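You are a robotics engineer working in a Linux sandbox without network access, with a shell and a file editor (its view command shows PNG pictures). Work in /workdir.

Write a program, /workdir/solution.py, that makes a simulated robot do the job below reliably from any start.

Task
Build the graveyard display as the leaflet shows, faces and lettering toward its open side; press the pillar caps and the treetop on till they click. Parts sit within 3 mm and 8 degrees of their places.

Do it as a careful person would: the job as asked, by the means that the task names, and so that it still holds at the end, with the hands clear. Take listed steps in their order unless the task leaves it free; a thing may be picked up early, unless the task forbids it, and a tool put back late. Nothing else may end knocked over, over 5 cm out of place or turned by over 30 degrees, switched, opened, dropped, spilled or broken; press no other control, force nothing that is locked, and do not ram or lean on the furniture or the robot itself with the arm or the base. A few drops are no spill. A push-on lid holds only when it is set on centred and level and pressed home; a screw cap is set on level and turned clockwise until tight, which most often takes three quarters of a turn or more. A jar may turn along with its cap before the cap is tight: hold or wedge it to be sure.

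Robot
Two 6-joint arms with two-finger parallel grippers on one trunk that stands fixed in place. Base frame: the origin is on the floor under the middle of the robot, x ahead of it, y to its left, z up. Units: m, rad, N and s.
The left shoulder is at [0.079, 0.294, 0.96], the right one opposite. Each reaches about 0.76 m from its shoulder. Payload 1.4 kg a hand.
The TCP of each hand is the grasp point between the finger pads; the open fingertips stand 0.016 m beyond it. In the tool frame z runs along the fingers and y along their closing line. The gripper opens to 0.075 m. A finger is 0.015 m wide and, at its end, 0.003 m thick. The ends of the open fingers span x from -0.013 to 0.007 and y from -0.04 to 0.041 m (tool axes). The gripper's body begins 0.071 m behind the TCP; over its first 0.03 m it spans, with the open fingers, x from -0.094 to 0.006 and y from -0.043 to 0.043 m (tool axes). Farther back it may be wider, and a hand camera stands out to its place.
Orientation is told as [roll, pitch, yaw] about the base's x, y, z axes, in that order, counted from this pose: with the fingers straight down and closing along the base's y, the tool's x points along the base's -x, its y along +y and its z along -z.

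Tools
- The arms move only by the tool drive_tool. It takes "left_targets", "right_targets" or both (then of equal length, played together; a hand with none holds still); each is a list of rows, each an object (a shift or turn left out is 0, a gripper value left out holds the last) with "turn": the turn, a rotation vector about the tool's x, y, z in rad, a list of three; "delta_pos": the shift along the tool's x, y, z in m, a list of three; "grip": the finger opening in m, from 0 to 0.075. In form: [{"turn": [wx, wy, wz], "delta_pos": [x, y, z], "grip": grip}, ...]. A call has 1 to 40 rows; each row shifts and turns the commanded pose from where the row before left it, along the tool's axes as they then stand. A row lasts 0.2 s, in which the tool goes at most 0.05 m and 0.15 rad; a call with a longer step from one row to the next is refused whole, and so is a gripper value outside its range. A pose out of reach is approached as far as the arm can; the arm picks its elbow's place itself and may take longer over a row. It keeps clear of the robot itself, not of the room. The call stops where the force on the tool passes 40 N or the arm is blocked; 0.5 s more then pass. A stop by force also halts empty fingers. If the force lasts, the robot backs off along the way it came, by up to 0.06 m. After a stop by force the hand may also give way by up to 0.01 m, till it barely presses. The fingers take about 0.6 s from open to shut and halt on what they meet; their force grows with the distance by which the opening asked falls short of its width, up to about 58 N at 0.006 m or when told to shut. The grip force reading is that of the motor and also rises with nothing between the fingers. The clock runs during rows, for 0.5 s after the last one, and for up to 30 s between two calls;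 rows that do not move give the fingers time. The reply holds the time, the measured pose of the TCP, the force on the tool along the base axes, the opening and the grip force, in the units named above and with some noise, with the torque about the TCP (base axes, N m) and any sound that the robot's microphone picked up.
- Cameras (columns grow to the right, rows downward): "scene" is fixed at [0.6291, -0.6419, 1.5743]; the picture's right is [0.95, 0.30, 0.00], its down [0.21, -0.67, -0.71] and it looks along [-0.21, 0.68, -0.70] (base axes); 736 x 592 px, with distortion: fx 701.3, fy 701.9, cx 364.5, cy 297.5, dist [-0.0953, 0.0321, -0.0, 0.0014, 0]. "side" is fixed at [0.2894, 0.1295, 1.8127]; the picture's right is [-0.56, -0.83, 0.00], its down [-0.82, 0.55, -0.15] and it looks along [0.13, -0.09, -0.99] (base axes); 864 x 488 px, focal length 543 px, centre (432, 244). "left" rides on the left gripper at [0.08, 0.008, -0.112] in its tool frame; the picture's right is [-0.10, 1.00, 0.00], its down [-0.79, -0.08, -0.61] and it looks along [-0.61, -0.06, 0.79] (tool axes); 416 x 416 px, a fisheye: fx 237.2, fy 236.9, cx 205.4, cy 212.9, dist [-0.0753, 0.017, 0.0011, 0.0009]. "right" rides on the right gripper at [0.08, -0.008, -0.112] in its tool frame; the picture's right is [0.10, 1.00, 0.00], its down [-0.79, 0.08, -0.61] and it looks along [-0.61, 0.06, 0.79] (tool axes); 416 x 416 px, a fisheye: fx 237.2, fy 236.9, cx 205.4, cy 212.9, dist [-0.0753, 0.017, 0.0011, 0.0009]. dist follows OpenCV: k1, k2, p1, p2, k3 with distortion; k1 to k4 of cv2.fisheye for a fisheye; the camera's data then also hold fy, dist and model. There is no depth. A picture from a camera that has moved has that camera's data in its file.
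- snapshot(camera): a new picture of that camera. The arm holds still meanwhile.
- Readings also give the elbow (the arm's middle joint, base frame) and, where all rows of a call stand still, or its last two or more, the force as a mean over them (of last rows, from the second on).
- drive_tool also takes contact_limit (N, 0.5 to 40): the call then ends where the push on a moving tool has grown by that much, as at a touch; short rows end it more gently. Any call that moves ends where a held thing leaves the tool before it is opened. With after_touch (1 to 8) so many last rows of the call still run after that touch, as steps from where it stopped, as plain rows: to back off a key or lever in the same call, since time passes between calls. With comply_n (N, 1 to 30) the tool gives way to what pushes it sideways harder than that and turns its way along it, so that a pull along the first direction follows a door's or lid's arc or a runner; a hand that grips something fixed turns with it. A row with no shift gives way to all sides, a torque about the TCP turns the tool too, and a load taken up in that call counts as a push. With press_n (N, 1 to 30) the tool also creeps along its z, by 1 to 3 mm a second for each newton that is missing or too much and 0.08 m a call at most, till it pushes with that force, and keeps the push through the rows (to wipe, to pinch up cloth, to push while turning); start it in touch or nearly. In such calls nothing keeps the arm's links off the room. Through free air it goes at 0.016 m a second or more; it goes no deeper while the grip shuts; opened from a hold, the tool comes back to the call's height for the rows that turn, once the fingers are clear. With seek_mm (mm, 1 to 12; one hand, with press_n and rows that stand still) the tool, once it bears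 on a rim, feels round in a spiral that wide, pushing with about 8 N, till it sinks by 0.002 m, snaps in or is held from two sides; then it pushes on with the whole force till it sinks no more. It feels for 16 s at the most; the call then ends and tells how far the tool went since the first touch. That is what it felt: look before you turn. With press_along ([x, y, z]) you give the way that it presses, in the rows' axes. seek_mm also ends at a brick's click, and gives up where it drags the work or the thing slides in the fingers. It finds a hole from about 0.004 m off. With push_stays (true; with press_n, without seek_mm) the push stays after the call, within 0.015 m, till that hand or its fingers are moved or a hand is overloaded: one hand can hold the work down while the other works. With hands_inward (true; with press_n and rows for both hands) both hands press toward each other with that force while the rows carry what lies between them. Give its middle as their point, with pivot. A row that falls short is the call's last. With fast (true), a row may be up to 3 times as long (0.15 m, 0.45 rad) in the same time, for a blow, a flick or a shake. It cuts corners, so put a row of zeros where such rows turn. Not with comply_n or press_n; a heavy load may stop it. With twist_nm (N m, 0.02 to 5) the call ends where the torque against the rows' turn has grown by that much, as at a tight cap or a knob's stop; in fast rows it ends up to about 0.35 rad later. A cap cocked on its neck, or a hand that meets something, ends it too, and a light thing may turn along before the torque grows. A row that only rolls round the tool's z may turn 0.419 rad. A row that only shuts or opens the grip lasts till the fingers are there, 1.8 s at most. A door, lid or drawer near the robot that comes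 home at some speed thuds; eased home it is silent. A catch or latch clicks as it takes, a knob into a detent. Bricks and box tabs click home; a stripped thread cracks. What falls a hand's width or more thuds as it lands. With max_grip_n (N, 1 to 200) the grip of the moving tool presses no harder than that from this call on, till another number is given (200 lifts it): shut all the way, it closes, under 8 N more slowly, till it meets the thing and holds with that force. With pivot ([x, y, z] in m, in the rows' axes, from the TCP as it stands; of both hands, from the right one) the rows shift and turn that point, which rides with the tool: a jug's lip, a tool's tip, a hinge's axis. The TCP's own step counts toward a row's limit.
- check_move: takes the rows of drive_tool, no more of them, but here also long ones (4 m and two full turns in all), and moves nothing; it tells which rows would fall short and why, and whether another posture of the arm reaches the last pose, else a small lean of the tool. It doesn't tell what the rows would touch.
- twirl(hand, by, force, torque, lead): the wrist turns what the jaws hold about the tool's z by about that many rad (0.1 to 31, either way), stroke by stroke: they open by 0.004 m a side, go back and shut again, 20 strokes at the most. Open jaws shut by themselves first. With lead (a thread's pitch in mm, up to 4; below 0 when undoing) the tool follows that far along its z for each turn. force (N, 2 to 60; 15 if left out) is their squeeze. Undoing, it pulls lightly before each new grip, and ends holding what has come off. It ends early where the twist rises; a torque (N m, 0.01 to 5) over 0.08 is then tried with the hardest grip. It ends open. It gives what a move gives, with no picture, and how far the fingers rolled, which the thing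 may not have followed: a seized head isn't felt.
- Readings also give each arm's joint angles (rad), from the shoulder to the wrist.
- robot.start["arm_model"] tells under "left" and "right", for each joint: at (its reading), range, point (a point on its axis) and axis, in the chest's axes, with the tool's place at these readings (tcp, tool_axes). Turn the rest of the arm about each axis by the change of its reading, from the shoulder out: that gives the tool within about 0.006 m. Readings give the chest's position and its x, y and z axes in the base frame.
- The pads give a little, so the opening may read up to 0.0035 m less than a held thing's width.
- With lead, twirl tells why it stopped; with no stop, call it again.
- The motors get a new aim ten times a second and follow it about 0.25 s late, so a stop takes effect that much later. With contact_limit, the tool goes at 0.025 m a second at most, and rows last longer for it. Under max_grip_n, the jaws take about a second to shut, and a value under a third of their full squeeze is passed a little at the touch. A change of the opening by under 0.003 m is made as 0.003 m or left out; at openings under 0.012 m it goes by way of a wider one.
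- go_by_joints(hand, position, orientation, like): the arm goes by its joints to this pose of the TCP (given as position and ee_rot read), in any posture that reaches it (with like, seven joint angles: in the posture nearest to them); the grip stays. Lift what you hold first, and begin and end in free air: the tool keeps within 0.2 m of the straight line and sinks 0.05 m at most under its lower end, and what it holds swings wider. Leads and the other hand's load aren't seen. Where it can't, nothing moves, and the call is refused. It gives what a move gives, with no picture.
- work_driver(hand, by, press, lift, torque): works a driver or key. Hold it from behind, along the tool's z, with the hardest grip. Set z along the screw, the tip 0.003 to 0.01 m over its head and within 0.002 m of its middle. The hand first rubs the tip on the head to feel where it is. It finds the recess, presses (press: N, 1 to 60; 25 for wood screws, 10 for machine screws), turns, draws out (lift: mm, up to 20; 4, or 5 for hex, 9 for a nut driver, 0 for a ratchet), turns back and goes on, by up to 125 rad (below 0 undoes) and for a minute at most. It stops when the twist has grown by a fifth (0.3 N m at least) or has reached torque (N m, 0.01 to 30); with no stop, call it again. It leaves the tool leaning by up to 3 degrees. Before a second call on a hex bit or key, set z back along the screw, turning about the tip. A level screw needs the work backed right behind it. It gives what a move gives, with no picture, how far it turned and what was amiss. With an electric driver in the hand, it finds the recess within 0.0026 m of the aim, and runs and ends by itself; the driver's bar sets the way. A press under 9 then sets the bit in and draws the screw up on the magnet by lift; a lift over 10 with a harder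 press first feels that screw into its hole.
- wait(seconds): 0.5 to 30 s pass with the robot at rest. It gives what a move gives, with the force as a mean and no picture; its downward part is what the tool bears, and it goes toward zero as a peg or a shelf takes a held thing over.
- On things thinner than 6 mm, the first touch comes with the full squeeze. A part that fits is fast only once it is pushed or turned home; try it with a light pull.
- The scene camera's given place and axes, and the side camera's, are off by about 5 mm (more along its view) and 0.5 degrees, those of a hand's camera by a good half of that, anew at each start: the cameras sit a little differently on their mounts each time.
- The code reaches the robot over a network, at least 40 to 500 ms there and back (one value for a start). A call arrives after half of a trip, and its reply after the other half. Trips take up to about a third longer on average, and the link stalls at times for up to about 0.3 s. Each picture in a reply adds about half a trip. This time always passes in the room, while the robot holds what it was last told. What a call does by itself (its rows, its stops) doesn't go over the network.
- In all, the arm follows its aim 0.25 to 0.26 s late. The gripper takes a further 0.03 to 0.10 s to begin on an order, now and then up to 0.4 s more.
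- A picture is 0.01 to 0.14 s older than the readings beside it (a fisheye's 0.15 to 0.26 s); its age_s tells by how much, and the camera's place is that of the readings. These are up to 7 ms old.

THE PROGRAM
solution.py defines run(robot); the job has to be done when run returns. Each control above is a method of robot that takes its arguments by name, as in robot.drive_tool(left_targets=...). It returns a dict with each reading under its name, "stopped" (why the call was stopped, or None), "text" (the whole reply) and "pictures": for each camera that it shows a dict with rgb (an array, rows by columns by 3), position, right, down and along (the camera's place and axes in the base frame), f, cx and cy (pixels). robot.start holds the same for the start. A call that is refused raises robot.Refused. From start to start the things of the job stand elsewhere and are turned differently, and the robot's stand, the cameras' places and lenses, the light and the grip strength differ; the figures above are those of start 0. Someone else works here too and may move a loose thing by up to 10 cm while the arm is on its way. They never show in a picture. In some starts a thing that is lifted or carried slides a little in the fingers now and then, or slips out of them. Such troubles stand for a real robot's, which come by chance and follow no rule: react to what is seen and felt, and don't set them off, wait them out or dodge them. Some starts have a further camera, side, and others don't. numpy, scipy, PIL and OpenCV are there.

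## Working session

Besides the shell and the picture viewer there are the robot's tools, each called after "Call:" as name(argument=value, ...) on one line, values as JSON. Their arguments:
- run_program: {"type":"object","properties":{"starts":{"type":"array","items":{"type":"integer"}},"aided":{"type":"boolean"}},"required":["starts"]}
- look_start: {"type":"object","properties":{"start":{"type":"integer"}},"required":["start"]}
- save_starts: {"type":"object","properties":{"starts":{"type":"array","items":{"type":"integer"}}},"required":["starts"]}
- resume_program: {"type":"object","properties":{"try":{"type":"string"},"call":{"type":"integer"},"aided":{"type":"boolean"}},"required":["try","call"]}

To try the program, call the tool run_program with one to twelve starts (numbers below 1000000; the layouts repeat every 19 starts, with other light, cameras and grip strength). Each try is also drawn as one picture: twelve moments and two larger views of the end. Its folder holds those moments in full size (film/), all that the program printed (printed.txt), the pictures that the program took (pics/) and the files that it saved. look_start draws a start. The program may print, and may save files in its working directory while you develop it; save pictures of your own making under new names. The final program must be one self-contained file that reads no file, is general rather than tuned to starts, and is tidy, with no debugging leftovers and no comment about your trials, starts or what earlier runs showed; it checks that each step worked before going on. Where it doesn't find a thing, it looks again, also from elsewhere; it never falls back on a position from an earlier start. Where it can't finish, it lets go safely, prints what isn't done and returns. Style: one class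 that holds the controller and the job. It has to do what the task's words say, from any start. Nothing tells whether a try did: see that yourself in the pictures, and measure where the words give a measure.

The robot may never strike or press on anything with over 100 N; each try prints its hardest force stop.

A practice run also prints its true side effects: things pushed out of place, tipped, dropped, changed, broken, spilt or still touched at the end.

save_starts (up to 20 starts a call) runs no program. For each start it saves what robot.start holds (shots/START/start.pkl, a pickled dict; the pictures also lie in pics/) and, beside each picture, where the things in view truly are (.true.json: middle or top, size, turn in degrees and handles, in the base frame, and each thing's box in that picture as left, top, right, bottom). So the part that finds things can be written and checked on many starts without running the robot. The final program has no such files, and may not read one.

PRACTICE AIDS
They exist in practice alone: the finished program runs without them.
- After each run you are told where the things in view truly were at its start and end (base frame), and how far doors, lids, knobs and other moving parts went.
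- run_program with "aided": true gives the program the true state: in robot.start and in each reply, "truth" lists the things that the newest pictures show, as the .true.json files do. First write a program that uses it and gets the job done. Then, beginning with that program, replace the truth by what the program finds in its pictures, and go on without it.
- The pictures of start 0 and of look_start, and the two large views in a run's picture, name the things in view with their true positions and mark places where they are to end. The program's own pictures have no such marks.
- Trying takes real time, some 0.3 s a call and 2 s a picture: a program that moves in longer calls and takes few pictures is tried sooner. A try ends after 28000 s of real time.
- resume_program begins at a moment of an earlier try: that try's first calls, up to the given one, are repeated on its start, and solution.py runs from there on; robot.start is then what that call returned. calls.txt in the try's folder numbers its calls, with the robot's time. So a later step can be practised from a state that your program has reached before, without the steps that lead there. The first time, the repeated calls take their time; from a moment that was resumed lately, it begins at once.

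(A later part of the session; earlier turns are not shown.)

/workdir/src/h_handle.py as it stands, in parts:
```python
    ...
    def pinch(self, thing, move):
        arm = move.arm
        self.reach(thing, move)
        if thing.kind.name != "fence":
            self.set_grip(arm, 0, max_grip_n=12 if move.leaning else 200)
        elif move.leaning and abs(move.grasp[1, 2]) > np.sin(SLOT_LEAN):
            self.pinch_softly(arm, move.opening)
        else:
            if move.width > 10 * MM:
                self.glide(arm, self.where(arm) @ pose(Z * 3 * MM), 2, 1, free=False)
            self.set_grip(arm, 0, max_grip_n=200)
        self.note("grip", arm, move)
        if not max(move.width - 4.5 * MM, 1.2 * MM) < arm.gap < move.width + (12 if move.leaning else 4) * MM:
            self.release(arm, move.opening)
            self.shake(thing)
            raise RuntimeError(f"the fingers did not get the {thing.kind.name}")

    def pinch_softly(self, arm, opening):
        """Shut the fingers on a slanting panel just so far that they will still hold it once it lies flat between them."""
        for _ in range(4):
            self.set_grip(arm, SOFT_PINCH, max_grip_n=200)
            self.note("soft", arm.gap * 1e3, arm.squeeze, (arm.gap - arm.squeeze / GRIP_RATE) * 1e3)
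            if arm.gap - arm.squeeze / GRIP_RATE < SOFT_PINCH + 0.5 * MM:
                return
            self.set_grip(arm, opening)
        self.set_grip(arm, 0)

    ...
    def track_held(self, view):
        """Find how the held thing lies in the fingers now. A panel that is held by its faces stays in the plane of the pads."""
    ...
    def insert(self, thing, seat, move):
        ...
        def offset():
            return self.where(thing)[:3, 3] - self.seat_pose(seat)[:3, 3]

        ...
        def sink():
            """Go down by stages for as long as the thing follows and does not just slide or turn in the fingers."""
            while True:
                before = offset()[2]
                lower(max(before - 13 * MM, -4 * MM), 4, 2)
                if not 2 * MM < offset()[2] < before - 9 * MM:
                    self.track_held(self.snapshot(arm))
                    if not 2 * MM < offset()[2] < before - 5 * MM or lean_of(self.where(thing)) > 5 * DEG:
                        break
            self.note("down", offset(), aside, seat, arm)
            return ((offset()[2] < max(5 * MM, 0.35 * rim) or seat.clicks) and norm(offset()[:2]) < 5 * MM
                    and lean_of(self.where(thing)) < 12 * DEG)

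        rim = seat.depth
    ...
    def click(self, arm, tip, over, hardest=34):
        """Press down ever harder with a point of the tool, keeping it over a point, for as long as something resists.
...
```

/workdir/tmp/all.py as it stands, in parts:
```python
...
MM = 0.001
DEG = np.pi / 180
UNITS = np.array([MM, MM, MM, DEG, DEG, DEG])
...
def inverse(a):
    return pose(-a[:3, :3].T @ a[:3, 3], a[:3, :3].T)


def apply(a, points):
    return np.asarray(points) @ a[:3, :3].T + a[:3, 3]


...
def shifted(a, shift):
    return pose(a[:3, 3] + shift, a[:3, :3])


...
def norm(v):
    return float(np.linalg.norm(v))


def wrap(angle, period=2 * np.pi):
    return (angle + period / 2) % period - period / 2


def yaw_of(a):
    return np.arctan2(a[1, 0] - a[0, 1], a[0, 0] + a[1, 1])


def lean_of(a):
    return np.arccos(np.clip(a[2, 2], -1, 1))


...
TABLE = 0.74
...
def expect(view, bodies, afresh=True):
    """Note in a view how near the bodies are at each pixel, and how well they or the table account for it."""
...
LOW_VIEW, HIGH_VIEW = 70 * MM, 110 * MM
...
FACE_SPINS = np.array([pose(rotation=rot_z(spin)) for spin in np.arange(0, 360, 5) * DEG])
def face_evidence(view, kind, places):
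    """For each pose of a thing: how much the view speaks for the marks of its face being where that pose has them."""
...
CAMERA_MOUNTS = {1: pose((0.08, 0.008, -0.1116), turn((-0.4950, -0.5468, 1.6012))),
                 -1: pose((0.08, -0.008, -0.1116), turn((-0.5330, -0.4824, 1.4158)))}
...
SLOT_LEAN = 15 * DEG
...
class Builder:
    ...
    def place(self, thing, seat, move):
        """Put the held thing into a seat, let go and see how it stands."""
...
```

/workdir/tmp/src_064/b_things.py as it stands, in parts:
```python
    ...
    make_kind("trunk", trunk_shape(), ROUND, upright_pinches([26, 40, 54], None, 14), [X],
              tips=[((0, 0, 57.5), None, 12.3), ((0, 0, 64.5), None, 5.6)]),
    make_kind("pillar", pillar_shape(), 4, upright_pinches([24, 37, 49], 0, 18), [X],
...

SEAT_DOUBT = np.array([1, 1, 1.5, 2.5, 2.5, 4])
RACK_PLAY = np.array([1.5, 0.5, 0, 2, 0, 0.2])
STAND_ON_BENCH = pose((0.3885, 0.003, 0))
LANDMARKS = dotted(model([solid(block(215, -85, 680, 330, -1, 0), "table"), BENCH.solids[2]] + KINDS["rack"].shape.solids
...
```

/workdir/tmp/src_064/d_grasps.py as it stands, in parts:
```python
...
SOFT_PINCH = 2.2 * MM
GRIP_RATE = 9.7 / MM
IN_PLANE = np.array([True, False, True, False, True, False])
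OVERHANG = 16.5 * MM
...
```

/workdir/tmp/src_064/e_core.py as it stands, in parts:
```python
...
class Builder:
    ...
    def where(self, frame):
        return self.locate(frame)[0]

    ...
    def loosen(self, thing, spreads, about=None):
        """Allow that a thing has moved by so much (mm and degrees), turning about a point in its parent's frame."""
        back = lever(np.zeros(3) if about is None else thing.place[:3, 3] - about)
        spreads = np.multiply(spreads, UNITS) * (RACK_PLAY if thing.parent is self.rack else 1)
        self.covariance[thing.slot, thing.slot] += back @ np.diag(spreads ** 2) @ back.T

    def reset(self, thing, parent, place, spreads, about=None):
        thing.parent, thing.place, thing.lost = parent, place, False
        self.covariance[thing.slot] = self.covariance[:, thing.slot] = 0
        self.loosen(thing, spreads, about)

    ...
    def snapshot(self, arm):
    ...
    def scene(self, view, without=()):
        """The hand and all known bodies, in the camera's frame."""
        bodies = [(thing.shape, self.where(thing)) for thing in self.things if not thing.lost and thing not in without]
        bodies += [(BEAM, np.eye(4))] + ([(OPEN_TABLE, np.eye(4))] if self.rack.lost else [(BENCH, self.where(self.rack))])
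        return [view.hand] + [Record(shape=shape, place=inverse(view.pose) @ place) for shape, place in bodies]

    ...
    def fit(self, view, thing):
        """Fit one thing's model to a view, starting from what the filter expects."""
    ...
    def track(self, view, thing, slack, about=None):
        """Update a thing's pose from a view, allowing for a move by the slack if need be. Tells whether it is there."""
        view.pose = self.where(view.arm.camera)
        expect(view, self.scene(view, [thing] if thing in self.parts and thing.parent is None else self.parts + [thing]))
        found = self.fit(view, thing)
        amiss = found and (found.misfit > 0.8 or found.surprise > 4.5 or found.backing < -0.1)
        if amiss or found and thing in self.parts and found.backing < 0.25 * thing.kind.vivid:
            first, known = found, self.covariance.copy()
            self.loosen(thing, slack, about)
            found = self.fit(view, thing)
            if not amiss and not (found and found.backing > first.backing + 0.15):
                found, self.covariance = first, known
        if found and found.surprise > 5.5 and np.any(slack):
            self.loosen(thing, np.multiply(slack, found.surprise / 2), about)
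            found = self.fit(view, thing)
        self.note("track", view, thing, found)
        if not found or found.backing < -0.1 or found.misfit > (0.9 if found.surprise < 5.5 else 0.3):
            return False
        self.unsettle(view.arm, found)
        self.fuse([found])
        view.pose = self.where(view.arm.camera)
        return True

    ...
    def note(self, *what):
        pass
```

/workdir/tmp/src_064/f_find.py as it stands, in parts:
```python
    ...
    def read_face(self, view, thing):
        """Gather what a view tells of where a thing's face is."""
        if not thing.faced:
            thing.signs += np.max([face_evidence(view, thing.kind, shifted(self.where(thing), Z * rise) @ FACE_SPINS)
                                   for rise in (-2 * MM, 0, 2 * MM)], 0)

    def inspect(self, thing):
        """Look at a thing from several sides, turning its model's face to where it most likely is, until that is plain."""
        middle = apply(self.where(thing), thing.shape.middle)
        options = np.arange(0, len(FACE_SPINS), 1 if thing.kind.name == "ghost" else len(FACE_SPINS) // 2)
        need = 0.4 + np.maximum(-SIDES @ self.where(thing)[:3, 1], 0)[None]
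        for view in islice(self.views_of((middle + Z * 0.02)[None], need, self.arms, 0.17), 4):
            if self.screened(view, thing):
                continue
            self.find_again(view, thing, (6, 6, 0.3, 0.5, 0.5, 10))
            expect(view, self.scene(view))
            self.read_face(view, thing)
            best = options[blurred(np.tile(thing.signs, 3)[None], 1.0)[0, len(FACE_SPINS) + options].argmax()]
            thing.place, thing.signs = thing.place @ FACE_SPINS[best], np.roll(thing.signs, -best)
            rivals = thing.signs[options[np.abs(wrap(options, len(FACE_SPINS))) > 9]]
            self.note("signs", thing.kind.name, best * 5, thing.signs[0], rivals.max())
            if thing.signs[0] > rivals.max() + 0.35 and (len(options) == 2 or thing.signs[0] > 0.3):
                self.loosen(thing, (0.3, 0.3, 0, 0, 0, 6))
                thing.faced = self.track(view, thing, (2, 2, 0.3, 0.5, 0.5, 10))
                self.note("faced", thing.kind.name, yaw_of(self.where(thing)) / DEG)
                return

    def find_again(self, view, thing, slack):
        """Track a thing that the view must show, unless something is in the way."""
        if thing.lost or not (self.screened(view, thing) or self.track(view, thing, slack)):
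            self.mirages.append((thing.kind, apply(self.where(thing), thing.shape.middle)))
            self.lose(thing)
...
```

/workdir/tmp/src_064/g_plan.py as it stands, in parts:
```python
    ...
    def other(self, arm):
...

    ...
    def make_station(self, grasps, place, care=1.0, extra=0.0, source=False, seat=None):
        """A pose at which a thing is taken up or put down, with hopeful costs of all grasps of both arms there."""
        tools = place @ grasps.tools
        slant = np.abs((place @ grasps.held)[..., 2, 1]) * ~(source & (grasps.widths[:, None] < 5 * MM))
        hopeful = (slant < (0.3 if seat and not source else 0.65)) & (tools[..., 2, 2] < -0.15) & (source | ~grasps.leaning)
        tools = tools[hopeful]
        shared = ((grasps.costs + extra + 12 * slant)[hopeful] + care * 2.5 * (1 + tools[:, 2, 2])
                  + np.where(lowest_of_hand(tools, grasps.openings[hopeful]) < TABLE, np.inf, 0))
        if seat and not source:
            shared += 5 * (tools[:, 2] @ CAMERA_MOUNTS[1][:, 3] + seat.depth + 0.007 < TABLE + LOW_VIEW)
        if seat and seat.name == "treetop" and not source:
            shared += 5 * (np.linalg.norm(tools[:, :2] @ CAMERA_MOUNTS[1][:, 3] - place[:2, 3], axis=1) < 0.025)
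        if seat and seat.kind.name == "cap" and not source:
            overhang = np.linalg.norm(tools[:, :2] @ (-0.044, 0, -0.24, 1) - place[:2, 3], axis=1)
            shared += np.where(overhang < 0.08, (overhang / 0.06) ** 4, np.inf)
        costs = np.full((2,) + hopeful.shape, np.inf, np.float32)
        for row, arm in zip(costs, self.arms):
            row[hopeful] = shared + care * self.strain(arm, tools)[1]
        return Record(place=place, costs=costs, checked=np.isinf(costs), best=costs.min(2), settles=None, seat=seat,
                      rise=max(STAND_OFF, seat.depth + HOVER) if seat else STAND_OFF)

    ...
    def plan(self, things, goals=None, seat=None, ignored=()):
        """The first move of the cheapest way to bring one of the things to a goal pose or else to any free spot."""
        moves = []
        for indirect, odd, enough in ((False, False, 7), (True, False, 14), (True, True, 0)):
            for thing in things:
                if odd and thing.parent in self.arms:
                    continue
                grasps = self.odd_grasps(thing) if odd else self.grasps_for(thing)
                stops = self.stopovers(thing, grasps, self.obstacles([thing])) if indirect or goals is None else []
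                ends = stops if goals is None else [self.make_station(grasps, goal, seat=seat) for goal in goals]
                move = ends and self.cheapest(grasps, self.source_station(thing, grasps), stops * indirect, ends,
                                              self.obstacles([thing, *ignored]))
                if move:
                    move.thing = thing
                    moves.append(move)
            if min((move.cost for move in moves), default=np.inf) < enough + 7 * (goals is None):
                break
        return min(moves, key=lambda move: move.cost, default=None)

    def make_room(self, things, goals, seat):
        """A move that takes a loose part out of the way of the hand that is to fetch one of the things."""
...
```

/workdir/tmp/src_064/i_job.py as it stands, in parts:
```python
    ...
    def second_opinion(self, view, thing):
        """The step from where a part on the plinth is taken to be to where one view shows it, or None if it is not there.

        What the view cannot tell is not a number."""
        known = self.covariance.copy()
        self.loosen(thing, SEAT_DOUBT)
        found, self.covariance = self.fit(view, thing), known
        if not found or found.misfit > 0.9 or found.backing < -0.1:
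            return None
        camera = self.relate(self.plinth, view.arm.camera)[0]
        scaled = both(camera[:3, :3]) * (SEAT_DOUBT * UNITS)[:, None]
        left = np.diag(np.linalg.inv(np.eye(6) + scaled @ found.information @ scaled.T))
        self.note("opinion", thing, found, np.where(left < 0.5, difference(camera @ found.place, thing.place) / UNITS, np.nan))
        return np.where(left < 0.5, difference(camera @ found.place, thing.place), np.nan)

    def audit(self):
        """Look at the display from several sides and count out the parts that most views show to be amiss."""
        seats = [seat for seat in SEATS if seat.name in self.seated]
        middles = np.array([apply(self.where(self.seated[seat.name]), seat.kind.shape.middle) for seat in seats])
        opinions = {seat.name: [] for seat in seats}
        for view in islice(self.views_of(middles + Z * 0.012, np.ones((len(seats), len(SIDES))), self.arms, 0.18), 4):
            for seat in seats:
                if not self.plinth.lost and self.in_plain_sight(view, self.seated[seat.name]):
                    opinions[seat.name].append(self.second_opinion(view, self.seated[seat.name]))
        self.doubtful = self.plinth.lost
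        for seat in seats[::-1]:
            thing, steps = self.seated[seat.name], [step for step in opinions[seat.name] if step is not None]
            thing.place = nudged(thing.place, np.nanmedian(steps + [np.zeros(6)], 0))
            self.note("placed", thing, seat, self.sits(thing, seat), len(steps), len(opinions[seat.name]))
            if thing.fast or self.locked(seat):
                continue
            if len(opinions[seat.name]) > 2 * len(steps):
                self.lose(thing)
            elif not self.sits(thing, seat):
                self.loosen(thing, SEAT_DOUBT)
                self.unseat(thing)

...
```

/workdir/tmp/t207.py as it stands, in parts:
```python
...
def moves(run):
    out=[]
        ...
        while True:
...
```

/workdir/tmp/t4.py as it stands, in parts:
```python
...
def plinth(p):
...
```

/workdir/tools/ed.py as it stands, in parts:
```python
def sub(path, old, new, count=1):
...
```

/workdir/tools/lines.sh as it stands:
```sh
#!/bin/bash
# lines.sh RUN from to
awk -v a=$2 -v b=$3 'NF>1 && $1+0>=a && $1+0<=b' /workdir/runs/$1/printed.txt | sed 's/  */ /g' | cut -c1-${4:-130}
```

```bash
cd /workdir && for r in 045_start102 047_start121 047_start140 047_start159 054_start204 058_start216 064_start235 064_start254 064_start273 064_start292; do echo "== $r"; grep -E "PLAN.*(trunk|cross)|TROUBLE.*(trunk|cross)|PLACED (trunk|cross).*(True|False)$" runs/$r/printed.txt | sed -E 's/cpu[0-9]+ //' | cut -c1-135 | head -14; done
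```

```text
== 045_start102
176 PLAN t410 cross [775.2 -137.2] right cost 5.7 to cross tilts 65 63 w28 z42 lean True
185 PLAN t430 cross [767.1 -141.4] right cost 0.2 DUMP [401.8 7.3 759.0]
191 PLAN t444 cross [380.8 44.5] right cost 7.5 to [396.5 18.6] tilts 45 40 w12 z53 lean False
206 PLAN t479 cross [370.6 44.4] right cost 2.1 to cross tilts 20 20 w28 z42 lean False
214 TROUBLE the fingers did not get the cross
215 PLAN t501 cross [371.3 44.0] right cost 2.1 to cross tilts 19 20 w28 z42 lean False
222 TROUBLE the fingers did not get the cross
224 PLAN t515 cross [368.6 43.2] right cost 1.7 to cross tilts 8 20 w28 z42 lean False
232 TROUBLE the fingers did not get the cross
233 PLAN t535 cross [370.4 44.3] right cost 2.1 to cross tilts 11 20 w28 z42 lean False
240 TROUBLE the fingers did not get the cross
241 PLAN t549 cross [374.5 54.8] left cost 3.6 to [396.6 18.3] tilts 7 0 w28 z42 lean False
249 TROUBLE the fingers did not get the cross
250 PLAN t575 cross [371.8 51.4] left cost 4.0 to [396.6 18.4] tilts 23 10 w28 z42 lean False
== 047_start121
169 PLAN t410 cross [773.2 -137.7] right cost 7.2 to cross tilts 62 51 w8 z51 lean True
178 TROUBLE the cross has slipped out of the fingers
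180 PLAN t435 cross [773.2 -137.6] right cost 7.4 to cross tilts 62 51 w8 z51 lean True
187 TROUBLE the cross has slipped out of the fingers
190 PLAN t457 cross [773.2 -137.6] right cost 7.2 to cross tilts 64 54 w8 z51 lean True
194 PLAN t465 cross [778.5 -139.3] right cost 14.0 to cross tilts 65 64 w28 z42 lean True
207 PLAN t492 cross [770.8 -138.5] right cost 0.1 DUMP [400.1 5.2 758.6]
213 PLAN t506 cross [382.4 46.1] right cost 14.6 to cross tilts 20 70 w12 z53 lean False
220 PLAN t522 cross [381.7 49.7] right cost 23.5 to [380.5 43.7] tilts 21 12 w12 z56 lean False
226 PLAN t532 cross [379.4 44.5] right cost 17.0 to cross tilts 22 70 w12 z53 lean False
237 TROUBLE the fingers do not get to the cross
246 PLAN t588 cross [376.4 44.2] right cost 17.4 to cross tilts 20 70 w12 z53 lean False
252 TROUBLE the fingers do not get to the cross
254 PLAN t615 cross [378.8 45.1] right cost 21.3 to [420.0 32.2] tilts 1 1 w28 z42 lean False
== 047_start140
153 PLAN t326 cross [772.8 -139.4] right cost 7.1 to cross tilts 63 53 w8 z51 lean True
162 TROUBLE the cross has slipped out of the fingers
164 PLAN t350 cross [772.8 -139.4] right cost 7.4 to cross tilts 62 52 w8 z51 lean True
169 PLAN t360 cross [773.0 -139.3] right cost 7.5 to cross tilts 62 51 w8 z51 lean True
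173 PLAN t369 cross [782.5 -142.9] right cost 15.5 to cross tilts 65 65 w28 z42 lean True
183 PLAN t389 cross [765.8 -140.4] right cost 0.2 DUMP [395.6 1.4 761.1]
189 PLAN t403 cross [395.3 47.2] right cost 20.2 to [394.4 17.2] tilts 50 41 w12 z53 lean False
200 TROUBLE the fingers did not get the cross
209 PLAN t456 cross [393.0 54.2] right cost 14.5 to cross tilts 20 70 w12 z53 lean False
214 PLAN t476 cross [394.1 52.7] right cost 23.3 to [616.0 -244.9] tilts 0 7 w28 z42 lean True
232 PLAN t508 cross [610.8 -244.8] right cost 20.2 to [612.7 -273.4] tilts 47 43 w28 z42 lean True
241 TROUBLE the cross has slipped out of the fingers
249 PLAN t550 cross [680.5 -286.9] right cost 19.1 to [612.7 -273.4] tilts 38 52 w28 z42 lean True
259 PLAN t569 cross [686.2 -279.5] right cost 13.3 to [612.7 -273.5] tilts 39 45 w29 z40 lean False
== 047_start159
175 PLAN t380 cross [773.5 -137.1] right cost 6.4 to cross tilts 61 54 w28 z42 lean True
185 PLAN t400 cross [774.7 -139.1] right cost 14.7 to [395.0 18.2] tilts 61 61 w30 z39 lean False
191 PLAN t415 cross [393.9 16.2] right cost 0.9 to cross tilts 20 20 w28 z42 lean False
269 TROUBLE the cross does not go in
270 PLAN t544 aside cross [540.3 -85.4] right cost 3.3 to [395.1 18.2] tilts 20 20 w28 z41 lean False
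276 PLAN t552 cross [395.8 19.1] right cost 0.9 to cross tilts 20 20 w28 z42 lean False
356 TROUBLE the cross does not go in
357 PLAN t680 aside cross [541.4 -86.6] right cost 3.3 to [395.2 18.2] tilts 20 21 w29 z41 lean False
363 PLAN t689 cross [394.5 18.6] right cost 1.1 to cross tilts 30 30 w28 z42 lean False
383 PLACED cross [0.2 0.2 0.2 -0.7 0.4 -1.0] True
473 PLAN t910 trunk [811.9 -175.6] right cost 10.4 to [571.4 -229.9] tilts 74 74 w6 z64 lean True
483 PLAN t932 trunk [771.8 -200.0] right cost 1.1 DUMP [596.2 -261.1 762.1]
489 PLAN t944 trunk [565.8 -208.7] right cost 13.6 to [579.4 -195.6] tilts 6 10 w14 z26 lean False
497 TROUBLE the fingers did not get the trunk
== 054_start204
437 PLAN t896 cross [660.7 -142.8] right cost 1.6 to cross tilts 40 40 w28 z42 lean False
461 PLACED cross [0.1 0.1 0.2 -0.7 0.2 -1.3] True
== 058_start216
173 PLAN t454 cross [773.9 -139.7] right cost 9.7 to cross tilts 69 68 w12 z53 lean True
185 PLAN t484 cross [778.8 -141.7] right cost 6.9 to cross tilts 69 65 w12 z53 lean False
190 TROUBLE the cross's place is not in sight
201 PLAN t544 cross [238.3 -449.2] right cost 6.7 to cross tilts 15 63 w12 z53 lean False
207 TROUBLE the cross's place is not in sight
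217 PLAN t599 aside cross [517.7 -96.2] right cost 3.8 to [599.8 -260.4] tilts 7 63 w12 z53 lean False
223 TROUBLE the cross is not where it was
234 PLAN t648 cross [589.9 -259.9] right cost 25.8 to [381.4 41.0] tilts 26 26 w28 z42 lean False
247 PLAN t682 cross [378.6 40.1] right cost 18.5 to [614.2 -235.6] tilts 20 20 w28 z42 lean False
261 PLAN t722 cross [613.0 -235.0] right cost 12.8 to cross tilts 31 60 w28 z42 lean False
274 TROUBLE the cross's place is not in sight
283 PLAN t786 cross [540.5 -67.4] right cost 6.5 to cross tilts 24 59 w28 z43 lean False
288 TROUBLE the cross's place is not in sight
299 PLAN t838 aside cross [545.2 -102.8] right cost 1.8 to [614.2 -235.6] tilts 32 33 w28 z43 lean False
== 064_start235
152 PLAN t360 cross [774.0 -138.2] right cost 9.8 to cross tilts 69 69 w12 z54 lean True
162 PLAN t384 cross [773.6 -140.6] right cost 7.0 to cross tilts 69 66 w12 z53 lean False
233 TROUBLE the cross does not go in
234 PLAN t508 aside cross [550.4 -92.7] right cost 3.9 to [395.1 17.4] tilts 65 65 w12 z53 lean False
240 PLAN t518 cross [395.7 13.2] right cost 1.0 to cross tilts 30 30 w28 z42 lean False
318 TROUBLE the cross does not go in
319 PLAN t654 aside cross [549.2 -91.3] right cost 3.3 to [395.3 17.6] tilts 28 28 w28 z41 lean False
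325 PLAN t664 cross [395.3 18.0] right cost 1.0 to cross tilts 20 20 w28 z42 lean False
345 PLACED cross [0.1 0.1 0.1 -0.3 0.2 -0.9] True
430 PLAN t903 trunk [812.6 -176.3] right cost 13.8 to trunk tilts 76 76 w6 z64 lean True
440 TROUBLE the trunk has slipped out of the fingers
446 TROUBLE no way to move the trunk
452 TROUBLE no way to move the trunk
452 TROUBLE no way to move the trunk
== 064_start254
151 PLAN t351 cross [774.9 -136.0] right cost 9.8 to cross tilts 69 68 w12 z53 lean True
171 PLAN t393 cross [783.9 -136.8] right cost 7.2 to cross tilts 70 65 w12 z54 lean False
242 TROUBLE the cross does not go in
243 PLAN t510 aside cross [550.9 -92.7] right cost 4.1 to [615.1 -271.2] tilts 64 64 w12 z54 lean False
249 TROUBLE the cross is not where it was
256 PLAN t543 cross [603.4 -270.1] right cost 22.4 to [381.8 43.9] tilts 26 26 w28 z42 lean False
269 PLAN t574 cross [380.8 43.6] right cost 14.7 to cross tilts 20 70 w12 z53 lean False
280 TROUBLE the fingers do not get to the cross
282 PLAN t601 cross [381.3 44.1] right cost 14.4 to cross tilts 20 70 w12 z53 lean False
298 PLAN t647 cross [380.2 43.9] right cost 15.5 to [615.0 -271.2] tilts 40 50 w28 z42 lean False
313 PLAN t689 cross [615.1 -269.5] right cost 1.4 to cross tilts 30 30 w8 z51 lean False
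333 PLACED cross [0.2 0.1 0.2 2.3 0.8 -1.1] True
427 PLAN t916 trunk [813.1 -174.2] right cost 14.5 to trunk tilts 76 76 w6 z64 lean True
437 PLAN t937 trunk [813.7 -168.2] right cost 4.4 to [579.6 -236.0] tilts 77 73 w6 z63 lean False
== 064_start273
154 PLAN t384 cross [775.6 -136.1] right cost 9.9 to cross tilts 69 68 w12 z54 lean True
165 PLAN t411 cross [782.6 -137.0] right cost 7.0 to cross tilts 70 64 w12 z53 lean False
236 TROUBLE the cross does not go in
237 PLAN t546 aside cross [542.8 -84.0] right cost 3.9 to [616.3 -270.9] tilts 62 62 w12 z52 lean False
243 PLAN t558 cross [603.9 -173.1] right cost 8.6 to cross tilts 43 30 w8 z51 lean False
245 TROUBLE the cross is not where it was
253 PLAN t595 cross [598.8 -267.8] right cost 24.3 to [436.0 4.7] tilts 23 23 w28 z42 lean False
267 PLAN t633 cross [434.7 2.3] right cost 17.8 to [616.2 -270.8] tilts 40 50 w28 z42 lean False
286 PLAN t684 cross [617.2 -270.1] right cost 1.4 to cross tilts 30 30 w8 z41 lean False
310 PLACED cross [0.2 0.1 0.3 2.2 0.4 -1.4] True
400 PLAN t969 trunk [814.0 -174.5] right cost 18.0 to trunk tilts 76 76 w6 z65 lean True
410 PLAN t993 trunk [780.0 -201.2] right cost 0.8 DUMP [601.1 -245.4 761.9]
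416 PLAN t1006 trunk [488.6 -211.2] right cost 7.6 to [576.5 -193.0] tilts 2 2 w14 z54 lean False
432 PLAN t1036 trunk [576.0 -193.4] right cost 6.3 to [573.9 -228.4] tilts 32 60 w14 z40 lean False
== 064_start292
158 PLAN t363 cross [775.2 -137.7] right cost 9.8 to cross tilts 69 68 w12 z54 lean True
174 PLAN t398 cross [784.1 -138.6] right cost 6.8 to cross tilts 70 64 w12 z53 lean False
244 TROUBLE the cross does not go in
245 PLAN t522 aside cross [544.7 -82.4] right cost 3.8 to [601.2 -257.4] tilts 61 62 w12 z53 lean False
251 TROUBLE the cross is not where it was
258 PLAN t553 cross [588.8 -255.7] right cost 25.9 to [382.9 43.9] tilts 25 25 w28 z42 lean False
271 PLAN t583 cross [382.3 43.3] right cost 15.5 to [616.0 -232.7] tilts 19 19 w28 z42 lean False
285 PLAN t618 cross [616.7 -232.2] right cost 11.7 to cross tilts 31 60 w28 z42 lean False
344 PLACED cross [0.0 0.0 0.0 0.0 0.0 -0.1] False
443 PLAN t978 trunk [813.6 -175.6] right cost 14.0 to trunk tilts 76 76 w6 z64 lean True
456 PLAN t1011 trunk [493.0 -34.1] right cost 0.6 DUMP [568.1 -267.5 758.7]
462 PLAN t1026 trunk [574.3 -194.3] right cost 5.8 to [573.0 -229.1] tilts 33 60 w14 z40 lean False
475 PLAN t1050 trunk [572.6 -230.2] right cost 1.0 to trunk tilts 30 30 w14 z54 lean False
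495 PLACED trunk [0.1 0.0 0.1 -1.2 -0.1 -0.1] True
```

```bash
cd /workdir && tools/lines.sh 064_start235 430 446 140; echo; tools/lines.sh 064_start254 427 440 140; echo; tools/lines.sh 064_start273 400 412 140; echo;  tools/lines.sh 064_start292 443 457 140
```

```text
430 plinth q0.11 s1.6 b0.67 
430 ghost q0.07 s1.2 b0.51 
430 PLACED ghost [-0.1 -0.2 -0.0 0.5 -0.2 -0.8] True
430 PLAN t903 cpu52 trunk [812.6 -176.3] right cost 13.8 to trunk tilts 76 76 w6 z64 lean True
432 trunk q0.28 s2.5 b0.15 
434 landed [-0.1 -1.2 -0.9 0.1 0.0 -0.0] [-1.9 -1.0 0.2]
435 grip 12.4 of 5.6, 9.5 N
437 pull 2 12.40 9.30 [4.2 1.1 26.4 0.4 -2.4 0.1]
438 pull 2 12.40 9.50 [5.8 1.1 40.7 0.5 -3.3 0.1]
439 ! stopped in row 2 (right hand): the held thing left the tool; the commanded pose is now the measured one ['stopped in row 2 (right hand
440 TROUBLE the trunk has slipped out of the fingers
442 stand q0.19 s1.4 b0.84 
444 plinth q0.10 s1.6 b0.93 
444 stand q0.24 s2.9 b0.54 
446 stand q0.21 s0.8 b0.58 
446 FOUND trunk [840.1 -179.0 747.5] up [1.0 0.0 0.0] yaw 82 [1254.5 1689.4 1408.8] 
446 TROUBLE no way to move the trunk

427 plinth q0.15 s0.8 b0.63 
427 ghost q0.11 s1.1 b0.58 
427 PLACED ghost [0.2 0.0 0.1 -0.2 0.5 -0.1] True
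427 PLAN t916 cpu75 trunk [813.1 -174.2] right cost 14.5 to trunk tilts 76 76 w6 z64 lean True
429 trunk q0.22 s0.9 b0.15 
431 landed [-0.4 0.9 0.6 0.0 -0.1 0.2] [-2.6 -0.4 0.5]
432 grip 4.6 of 5.6, 42.0 N
434 pull 2.50 5.10 12.30 [6.1 -0.7 31.7 0.5 -3.6 -0.2]
437 trunk q0.21 s1.5 b1.00 held [72.4 0.0 25.2]
437 PLAN t937 cpu76 trunk [813.7 -168.2] right cost 4.4 to [579.6 -236.0] tilts 77 73 w6 z63 lean False
439 trunk q0.20 s2.2 b1.00 held [70.8 -2.8 27.0]

400 plinth q0.11 s0.7 b0.67 
400 ghost q0.08 s0.5 b0.69 
400 PLACED ghost [0.0 -0.1 -0.0 0.2 -0.0 -0.3] True
400 PLAN t969 cpu68 trunk [814.0 -174.5] right cost 18.0 to trunk tilts 76 76 w6 z65 lean True
402 trunk q0.12 s0.8 b0.31 
404 landed [-0.8 1.3 -1.2 0.1 0.1 0.3] [-2.4 -0.9 0.9]
405 grip 12.5 of 5.6, 10.6 N
407 pull 2 12.50 10.20 [4.2 0.8 28.4 0.4 -2.6 0.0]
410 trunk q0.35 s2.8 b1.00 held [64.8 0.0 27.5]
410 PLAN t993 cpu70 trunk [780.0 -201.2] right cost 0.8 DUMP [601.1 -245.4 761.9]
412 trunk q0.19 s5.1 b1.00 held [67.9 -1.9 -11.4]

443 plinth q0.13 s0.8 b0.63 
443 ghost q0.07 s1.2 b0.39 
443 PLACED ghost [0.0 0.2 0.0 -0.7 -0.2 1.0] True
443 PLAN t978 cpu67 trunk [813.6 -175.6] right cost 14.0 to trunk tilts 76 76 w6 z64 lean True
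445 trunk q0.14 s2.1 b0.28 
447 landed [0.5 0.0 1.1 0.2 -0.2 -0.1] [2.6 0.1 0.1]
448 grip 4.6 of 5.6, 42.3 N
450 pull 2.50 4.80 11.80 [4.7 1.9 27.7 0.6 -3.2 0.1]
453 trunk q0.15 s0.5 b1.00 held [70.9 -0.0 25.0]
455 plinth q0.49 s4.4 b0.07 
455 trunk q0.15 s1.5 b1.00 held [71.3 0.3 23.0]
455 TROUBLE there is no room for the hand
456 PLAN t1011 cpu69 trunk [493.0 -34.1] right cost 0.6 DUMP [568.1 -267.5 758.7]
```

```bash
cd /workdir && PYTHONPATH=tools python - <<'E'
from ed import *
# 1 track: restore on failure
sub('src/e_core.py','''        found = self.fit(view, thing)
        amiss = found and (found.misfit > 0.8 or found.surprise > 4.5 or found.backing < -0.1)
        if amiss or found and thing in self.parts and found.backing < 0.25 * thing.kind.vivid:
            first, known = found, self.covariance.copy()
            self.loosen(thing, slack, about)
            found = self.fit(view, thing)
            if not amiss and not (found and found.backing > first.backing + 0.15):
                found, self.covariance = first, known
''','''        found, known = self.fit(view, thing), self.covariance.copy()
        amiss = found and (found.misfit > 0.8 or found.surprise > 4.5 or found.backing < -0.1)
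        if amiss or found and thing in self.parts and found.backing < 0.25 * thing.kind.vivid:
            first = found
            self.loosen(thing, slack, about)
            found = self.fit(view, thing)
            if not amiss and not (found and found.backing > first.backing + 0.15):
                found, self.covariance = first, known.copy()
''')
sub('src/e_core.py','''(0.9 if found.surprise < 5.5 else 0.3):
            return False
''','''(0.9 if found.surprise < 5.5 else 0.3):
            self.covariance = known
            return False
''')
# 2 faces
sub('src/f_find.py','''        if not thing.faced:
            thing.signs += np.max([face_evidence(view, thing.kind, shifted(self.where(thing), Z * rise) @ FACE_SPINS)
                                   for rise in (-2 * MM, 0, 2 * MM)], 0)
''','''        thing.signs += np.max([face_evidence(view, thing.kind, shifted(self.where(thing), Z * rise) @ FACE_SPINS)
                               for rise in (-2 * MM, 0, 2 * MM)], 0)

    @staticmethod
    def face_spins(thing):
        """The numbers of the spins at which a thing's face may be, given its outline."""
        return np.arange(0, len(FACE_SPINS), 1 if thing.kind.name == "ghost" else len(FACE_SPINS) // 2)

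    def faces_elsewhere(self, thing):
        """Whether the views speak plainly for a thing's face being well away from where its model has it."""
        options = self.face_spins(thing)
        near = np.abs(wrap(options, len(FACE_SPINS))) <= 2
        return thing.signs[options[~near]].max() > max(thing.signs[options[near]].max(), 0) + 0.3
''')
sub('src/f_find.py','''        middle = apply(self.where(thing), thing.shape.middle)
        options = np.arange(0, len(FACE_SPINS), 1 if thing.kind.name == "ghost" else len(FACE_SPINS) // 2)
''','''        middle, options = apply(self.where(thing), thing.shape.middle), self.face_spins(thing)
''')
sub('src/f_find.py','''            self.find_again(view, thing, (6, 6, 0.3, 0.5, 0.5, 10))
            expect(view, self.scene(view))
''','''            before = self.where(thing)
            self.find_again(view, thing, (6, 6, 0.3, 0.5, 0.5, 10))
            if len(options) > 2:
                thing.signs = np.roll(thing.signs, -round(yaw_of(inverse(before) @ self.where(thing)) / (5 * DEG)))
            expect(view, self.scene(view))
''')
# audit
sub('src/i_job.py','''        known = self.covariance.copy()
        self.loosen(thing, SEAT_DOUBT)
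        found, self.covariance''','''        known, doubt = self.covariance.copy(), FENCE_DOUBT if thing.kind.name == "fence" else SEAT_DOUBT
        self.loosen(thing, doubt)
        found, self.covariance''')
sub('src/i_job.py','(SEAT_DOUBT * UNITS)[:, None]','(doubt * UNITS)[:, None]')
sub('src/b_things.py','SEAT_DOUBT = np.array([1, 1, 1.5, 2.5, 2.5, 4])\n','SEAT_DOUBT = np.array([1, 1, 1.5, 2.5, 2.5, 4])\nFENCE_DOUBT = np.array([0.3, 0.3, 3, 0.5, 0.5, 0.3])\n')
sub('src/i_job.py','''        opinions = {seat.name: [] for seat in seats}
''','''        opinions, marked = {seat.name: [] for seat in seats}, [thing for thing in self.seated.values() if thing.kind.face]
        for seat in seats:
            self.seated[seat.name].signs[:] = 0
            if seat.kind.name == "fence":
                self.reset(self.seated[seat.name], self.plinth, seat.place, (0.3, 0.3, 0.3, 0.5, 0.5, 0.3))
''')
sub('src/i_job.py','''self.seated[seat.name]))
        self.doubtful = self.plinth.lost
''','''self.seated[seat.name]))
            expect(view, self.scene(view))
            for thing in marked * (not self.plinth.lost):
                self.read_face(view, thing)
        self.doubtful = self.plinth.lost
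        for thing in marked:
            self.note("face", thing.kind.name, 5 * int(thing.signs.argmax()), thing.signs.max(), thing.signs[0], self.faces_elsewhere(thing))
            thing.faced = not self.faces_elsewhere(thing)
''')
# 3 sink
sub('src/h_handle.py','''            self.note("down", offset(), aside, seat, arm)
            return ((offset()[2] < max(5 * MM, 0.35 * rim) or seat.clicks) and norm(offset()[:2]) < 5 * MM
                    and lean_of(self.where(thing)) < 12 * DEG)
''','''            if len(seat.on) == 2 and 2.5 * MM < offset()[2] < 16 * MM:
                self.note("down", offset(), aside, seat, arm)
                self.click(arm, arm.pinch, apply(self.where(arm), arm.pinch), 14)
                self.track_held(self.snapshot(arm))
            self.note("down", offset(), aside, seat, arm)
            if seat.clicks and offset()[2] < -2 * MM:
                self.doubtful = True
                raise RuntimeError(f"the {seat.name} has met nothing to carry it")
            return (offset()[2] < 5 * MM or seat.clicks) and norm(offset()[:2]) < 5 * MM and lean_of(self.where(thing)) < 12 * DEG
''')
# 4 soft pinch
sub('src/h_handle.py','''            if arm.gap - arm.squeeze / GRIP_RATE < SOFT_PINCH + 0.5 * MM:
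                return
''','''            if arm.squeeze < HARD_SQUEEZE:
                return
''')
sub('src/h_handle.py','''            self.note("soft", arm.gap * 1e3, arm.squeeze, (arm.gap - arm.squeeze / GRIP_RATE) * 1e3)
''','''            self.note("soft", arm.gap * 1e3, arm.squeeze)
''')
sub('src/d_grasps.py','GRIP_RATE = 9.7 / MM\n','HARD_SQUEEZE = 42\n')
sub('src/h_handle.py','''        if not max(move.width - 4.5 * MM, 1.2 * MM) < arm.gap < move.width + (12 if move.leaning else 4) * MM:
''','''        excess = (12 if move.leaning and thing.kind.name != "trunk" else 4) * MM
        if arm.squeeze < 3 or not max(move.width - 4.5 * MM, 1.2 * MM) < arm.gap < move.width + excess:
''')
sub('src/b_things.py','((0, 0, 64.5), None, 5.6)','((0, 0, 65.7), None, 5.6)')
sub('src/g_plan.py','''                    move.thing = thing
                    moves.append(move)
            if min(''','''                    move.thing = thing
                    moves.append(move)
            if min(''')
E
grep -n GRIP_RATE src/*; grep -h -E " grip .* N" runs/0{54,58,64}_*/printed.txt | awk '{print int($6/3)*3}' | sort -n | uniq -c | tr '\n' ' '; grep -h " soft " runs/0{64,65}_*/printed.txt | awk '{printf "%s/%s ",$3,$4}'; echo; grep -h -B12 "PLACED treetop" runs/0{45,47,54,58,64}_*/printed.txt | grep " down" | awk '{print $5}' | tr -d ']' | sort -n | tr '\n' ' '
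```

```text
      2 0       6 6       7 9      18 12       9 15       5 18       2 24       4 27       2 30       2 36       1 39       3 42       2 45     201 48     150 51     207 54     134 57      26 60 4.60/17.70 4.60/19.20 5.50/29.60 4.80/55.10 5.90/27.60 4.10/9.10 2.20/1.50 7.00/43.40 3.70/7.80 3.70/8.50 4.10/13.80 4.50/26.70 5.70/31.70 5.50/23.60 5.70/23.80 5.20/23.30 4.90/17.70 5.50/25.20 5.70/25.10 5.70/29.40 6.10/45.20 5.30/30.00 
-3.2 0.2 0.5 0.7 1.0 1.0 1.2 1.4 1.5 1.5 1.7 1.7 1.8 2.0 2.0 2.0 2.1 2.1 2.1 2.4 2.4 2.6 2.6 2.6 2.7 2.8 2.9 2.9 2.9 2.9 3.0 3.0 3.1 3.1 3.2 3.3 3.3 3.6 3.7 4.8 5.0 
```

```bash
cd /workdir && PYTHONPATH=tools python - <<'E'
from ed import *
sub('src/g_plan.py','''        return min(moves, key=lambda move: move.cost, default=None)

    def make_room(''','''        return min(moves, key=lambda move: move.cost + 6 * self.may_spring(move), default=None)

    def may_spring(self, move):
        """Whether a move pulls a fence out of the rack at such a slant that it may spring against one behind it."""
        thing = move.thing
        return thing.parent is self.rack and abs(move.grasp[1, 2]) > np.sin(SLOT_LEAN) and any(
            other.parent is self.rack and not other.lost and other.place[1, 3] > thing.place[1, 3] + 0.02 for other in self.parts)

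    def make_room(''')
sub('src/g_plan.py','''            shared += 5 * (tools[:, 2] @ CAMERA_MOUNTS[1][:, 3] + seat.depth + 0.007 < TABLE + LOW_VIEW)
''','''            shared += 5 * (tools[:, 2] @ CAMERA_MOUNTS[1][:, 3] + seat.depth + 0.007 < TABLE + LOW_VIEW)
            shared += 6 * (grasps.spots[np.nonzero(hopeful)[0], 0] > 3 * MM)
''')
E
cat tools/dry.py | head -40; python tools/dry.py 7 2 12 2>&1 | tail -30 | cut -c1-200
```

```text
exec(open('/workdir/tools/off.py').read())
os.chdir('/workdir/tmp/out')
class Dry(Dev):
    quiet=True
    def follow(s,arm,path,rest=0,free=True,**o):
        arm.angles=arm.command=path[-1]; s.robot.n+=1
        if o.get('grip') is not None: arm.gap=o['grip']
        return {'stopped':None}
    def send(s,arm,commands,grip=None,**o):
        if grip is not None: arm.gap=grip or s.width
    width=0
    def pinch(s,thing,move):
        s.width=move.width
        try: Builder.pinch(s,thing,move)
        finally: s.width=0
    def draw_out(s,*a): pass
    def snapshot(s,arm): return None
    def track(s,*a): return True
    def track_held(s,*a): pass
    def screened(s,*a): return False
    def watch_plinth(s,v): return True
    def notice_gaps(s,v): pass
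    def inspect(s,t):
        if t.signs[36]>t.signs[0]+.3 and t.kind.name=='headstone': t.place=t.place@FACE_SPINS[36]
        t.faced=True
    def audit(s): pass
    def search(s,t): t.searches+=1
    def keep(s,tag): pass
    def click(s,*a): return True
    def insert(s,thing,seat,move):
        arm=move.arm; goal=s.seat_pose(seat)@pose(rotation=s.seat_pose(seat)[:3,:3].T@(move.tool@inverse(move.held))[:3,:3])@inverse(thing.place)
        s.travel(arm,shifted(goal,Z*(seat.depth+HOVER))); s.check_room(arm,goal,move.width,[thing]); s.glide(arm,goal); thing.fast=seat.kind.name=='cap'
    def note(s,what,*a):
        if what=='trouble':
            s.log.append((str(a[0]) if type(a[0]) is RuntimeError else __import__('traceback').format_exc(-3))+':'+(s.busy.kind.name if s.busy else ''))
            if len(s.log)>s.stop: raise KeyboardInterrupt
        if what=='plan': s.costs.append((a[1],a[2].cost))
        if what in('plan','trouble','drag','handle','fork') and not s.quiet: Dev.note(s,what,*a)
def dry(run,n=None,quiet=True,stop=8,go=True):
    fs=sorted(glob.glob(f'/workdir/runs/{run}/state_*.pkl')); f=[x for x in fs if int(x[-8:-4])>=25][0] if n is None else [x for x in fs if int(x[-8:-4])<=n][-1]
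Setback: the fingers did not get the mound.
Setback: the fingers did not get the pillar.
Setback: the fingers did not get the mound.
Setback: the fingers did not get the pillar.
Setback: the fingers did not get the cap.
Setback: the fingers did not get the cap.
Setback: the fingers did not get the plinth.
Setback: the fingers did not get the plinth.
gave up at yellow pumpkin
fixed7 moves 6 drags 0 cpu 9 {'the fingers did not get the mound:mound': 2, 'the fingers did not get the pillar:pillar': 2, 'the fingers did not get the cap:cap': 2, 'the fingers did not get the plint
Setback: the fingers did not get the yellow pumpkin.
Setback: the fingers did not get the yellow pumpkin.
Setback: no yellow pumpkin is to be found.
Setback: no yellow pumpkin is to be found.
Setback: no yellow pumpkin is to be found.
Setback: no yellow pumpkin is to be found.
Setback: no yellow pumpkin is to be found.
Setback: no yellow pumpkin is to be found.
gave up at yellow pumpkin
fixed2 moves 2 drags 0 cpu 1 {'the fingers did not get the yellow pumpkin:yellow pumpkin': 2, 'no yellow pumpkin is to be found:': 7} []
Setback: the fingers did not get the yellow pumpkin.
Setback: the fingers did not get the yellow pumpkin.
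Setback: no yellow pumpkin is to be found.
Setback: no yellow pumpkin is to be found.
Setback: no yellow pumpkin is to be found.
Setback: no yellow pumpkin is to be found.
Setback: no yellow pumpkin is to be found.
Setback: no yellow pumpkin is to be found.
gave up at yellow pumpkin
fixed12 moves 2 drags 0 cpu 1 {'the fingers did not get the yellow pumpkin:yellow pumpkin': 2, 'no yellow pumpkin is to be found:': 7} []
```

```bash
cd /workdir && sed -i 's/        if grip is not None: arm.gap=grip or s.width/        if grip is not None: arm.gap=grip or s.width; arm.squeeze=20/' tools/dry.py && sed -i 's/        if grip is not None: arm.gap=grip or s.width; arm.squeeze=20/        if grip is not None: arm.gap=grip if grip>.003 or not s.width else s.width; arm.gap=arm.gap if grip else s.width; arm.squeeze=20/' tools/dry.py && (python tools/dry.py v 7 2>&1 | grep -E "cross|trunk|fence|fixed" | cut -c1-160 & python tools/dry.py v 9 2>&1 | grep -E "fence|fixed" | cut -c1-160 > tmp/o9.txt; wait; cat tmp/o9.txt)
```

```text
83 PLAN t0 cpu10 cross [774.1 -136.9] right cost 11.1 to cross tilts 64 64 w28 z41 lean True
121 PLAN t0 cpu15 trunk [812.6 -175.2] right cost 10.6 to [578.9 -235.6] tilts 75 75 w6 z66 lean True
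129 PLAN t0 cpu16 trunk [578.7 -234.4] right cost 0.8 to trunk tilts 20 20 w14 z54 lean False
175 PLAN t0 cpu23 back fence [464.0 115.9] left cost 1.3 to back fence tilts 30 30 w4 z39 lean False
183 PLAN t0 cpu24 left fence [491.0 142.8] right cost 5.6 to left fence tilts 25 10 w4 z39 lean True
191 PLAN t0 cpu25 right fence [518.1 169.8] left cost 5.9 to slot 1 tilts 10 10 w4 z39 lean False
199 PLAN t0 cpu25 right fence [464.0 115.9] right cost 3.3 to right fence tilts 24 20 w4 z39 lean True
fixed7 moves 29 drags 1 cpu 51 {} [('cross', 11), ('trunk', 11), ('left fence', 6), ('right fence', 6), ('back right cap', 5), ('treetop', 15), ('treetop', 9), 
186 PLAN t0 cpu27 back fence [609.8 202.6] left cost 3.0 to back fence tilts 41 40 w4 z39 lean True
194 PLAN t0 cpu28 left fence [686.2 202.4] left cost 7.7 to left fence tilts 32 20 w4 z39 lean True
201 PLAN t0 cpu28 right fence [648.0 202.5] left cost 4.5 to right fence tilts 35 30 w4 z39 lean True
fixed9 moves 28 drags 1 cpu 35 {'no way to move the pillar:pillar': 1} [('headstone', 5), ('front right pillar', 16), ('left fence', 8), ('right fence', 5), ('b
```

```bash
cd /workdir && tools/lines.sh 064_start254 151 200 130 | head -50; tools/lines.sh 064_start254 242 256 130
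```

```text
151 plinth q0.10 s0.7 b0.77 
151 mound q0.17 s0.8 b0.40 
151 PLACED mound [-0.1 -0.0 -0.1 0.2 0.3 0.4] True
151 PLAN t351 cpu36 cross [774.9 -136.0] right cost 9.8 to cross tilts 69 68 w12 z53 lean True
153 cross q0.14 s4.1 b0.14 
155 landed [-0.3 0.2 -0.5 0.2 -0.3 0.1] [-1.8 -0.1 0.5]
156 grip 11.9 of 12.0, 16.1 N
158 pull 2.50 11.70 14.90 [-1.9 0.3 2.8 -0.0 0.5 0.1]
159 pull 3.20 11.70 15.00 [-1.5 -0.1 3.5 -0.0 0.4 0.1]
160 pull 3.90 11.40 14.30 [0.0 0.6 8.1 0.1 0.0 0.2]
161 pull 4.60 11.40 14.60 [0.4 0.9 9.5 0.1 -0.1 0.3]
162 ! stopped in row 5 (right hand): the arm was blocked; the commanded pose is now the measured one ['stopped in row 5 (right han
162 pull 5.30 11.40 14.40 [-1.9 0.7 5.7 0.0 0.8 0.3]
163 ! stopped in row 5 (right hand): the arm was blocked; the commanded pose is now the measured one ['stopped in row 5 (right han
163 pull 6.00 11.40 13.70 [-2.3 1.1 3.6 0.1 0.6 0.5]
164 ! stopped in row 5 (right hand): the arm was blocked; the commanded pose is now the measured one ['stopped in row 5 (right han
164 pull 6.70 11.20 12.90 [-2.7 1.5 3.7 0.1 0.9 0.6]
165 ! stopped in row 5 (right hand): the arm was blocked; the commanded pose is now the measured one ['stopped in row 5 (right han
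165 pull 7.40 11.20 13.30 [-2.8 1.7 4.2 0.1 0.9 0.6]
166 ! stopped in row 5 (right hand): the arm was blocked; the commanded pose is now the measured one ['stopped in row 5 (right han
166 pull 8.10 11.40 13.50 [-2.3 2.7 3.1 0.4 0.1 0.9]
167 ! stopped in row 5 (right hand): the arm was blocked; the commanded pose is now the measured one ['stopped in row 5 (right han
167 pull 8.80 11.40 13.60 [-2.5 2.5 2.7 0.6 -0.6 0.8]
168 pull 9.50 11.40 13.60 [30.3 8.2 128.4 3.2 -19.1 0.9]
171 cross q0.18 s3.4 b1.00 held [54.1 0.0 30.2]
171 PLAN t393 cpu37 cross [783.9 -136.8] right cost 7.2 to cross tilts 70 65 w12 z54 lean False
173 plinth q0.14 s1.4 b0.66 
173 cross q0.23 s4.0 b1.00 held [53.7 1.4 31.7]
175 hover [-1.3 0.7 7.8] aside [0.0 0.0] F 0.24
176 cross q0.22 s2.4 b1.00 held [54.3 1.0 31.3]
178 hover [-1.2 -0.8 0.3] aside [0.0 0.0] F -0.3
179 try [3.3 -0.0 -0.8] aside [0.0 0.0] F 1.8
182 hover [-0.3 -0.7 -0.1] aside [0.0 0.2] F 0.7
183 try [3.7 0.6 -0.8] aside [0.0 0.2] F 1.6
186 hover [1.3 0.6 1.1] aside [0.2 0.5] F -0.1
187 try [3.1 2.5 -0.9] aside [0.2 0.5] F 0.8
190 hover [0.3 0.2 0.9] aside [0.0 0.5] F 0.5
191 try [3.5 2.2 -1.1] aside [0.0 0.5] F 1.3
194 hover [0.3 2.4 0.8] aside [0.0 1.2] F -0.4
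195 try [1.6 2.6 -0.9] aside [0.0 1.2] F 1.5
198 hover [0.6 0.7 6.8] aside [-0.2 0.8] F 0.61
199 cross q0.19 s1.9 b1.00 held [54.1 1.1 31.2]
242 TROUBLE the cross does not go in
243 PLAN t510 cpu39 aside cross [550.9 -92.7] right cost 4.1 to [615.1 -271.2] tilts 64 64 w12 z54 lean False
245 cross q0.24 s2.2 b1.00 held [53.8 1.2 31.1]
249 cross q1.43 s2.2 b-0.31 
249 TROUBLE the cross is not where it was
252 plinth q0.12 s2.6 b0.80 
252 rack q0.37 s1.0 b0.09 
252 stand q0.13 s1.5 b0.38 
254 stand q0.13 s1.5 b0.37 
256 plinth q0.13 s1.4 b0.88 
256 stand q0.12 s0.8 b0.44 
256 FOUND cross [603.4 -270.1 744.0] up [0.0 1.0 0.0] yaw 74 [2688.7 3868.9 3316.0] 
256 PLAN t543 cpu45 cross [603.4 -270.1] right cost 22.4 to [381.8 43.9] tilts 26 26 w28 z42 lean False
```

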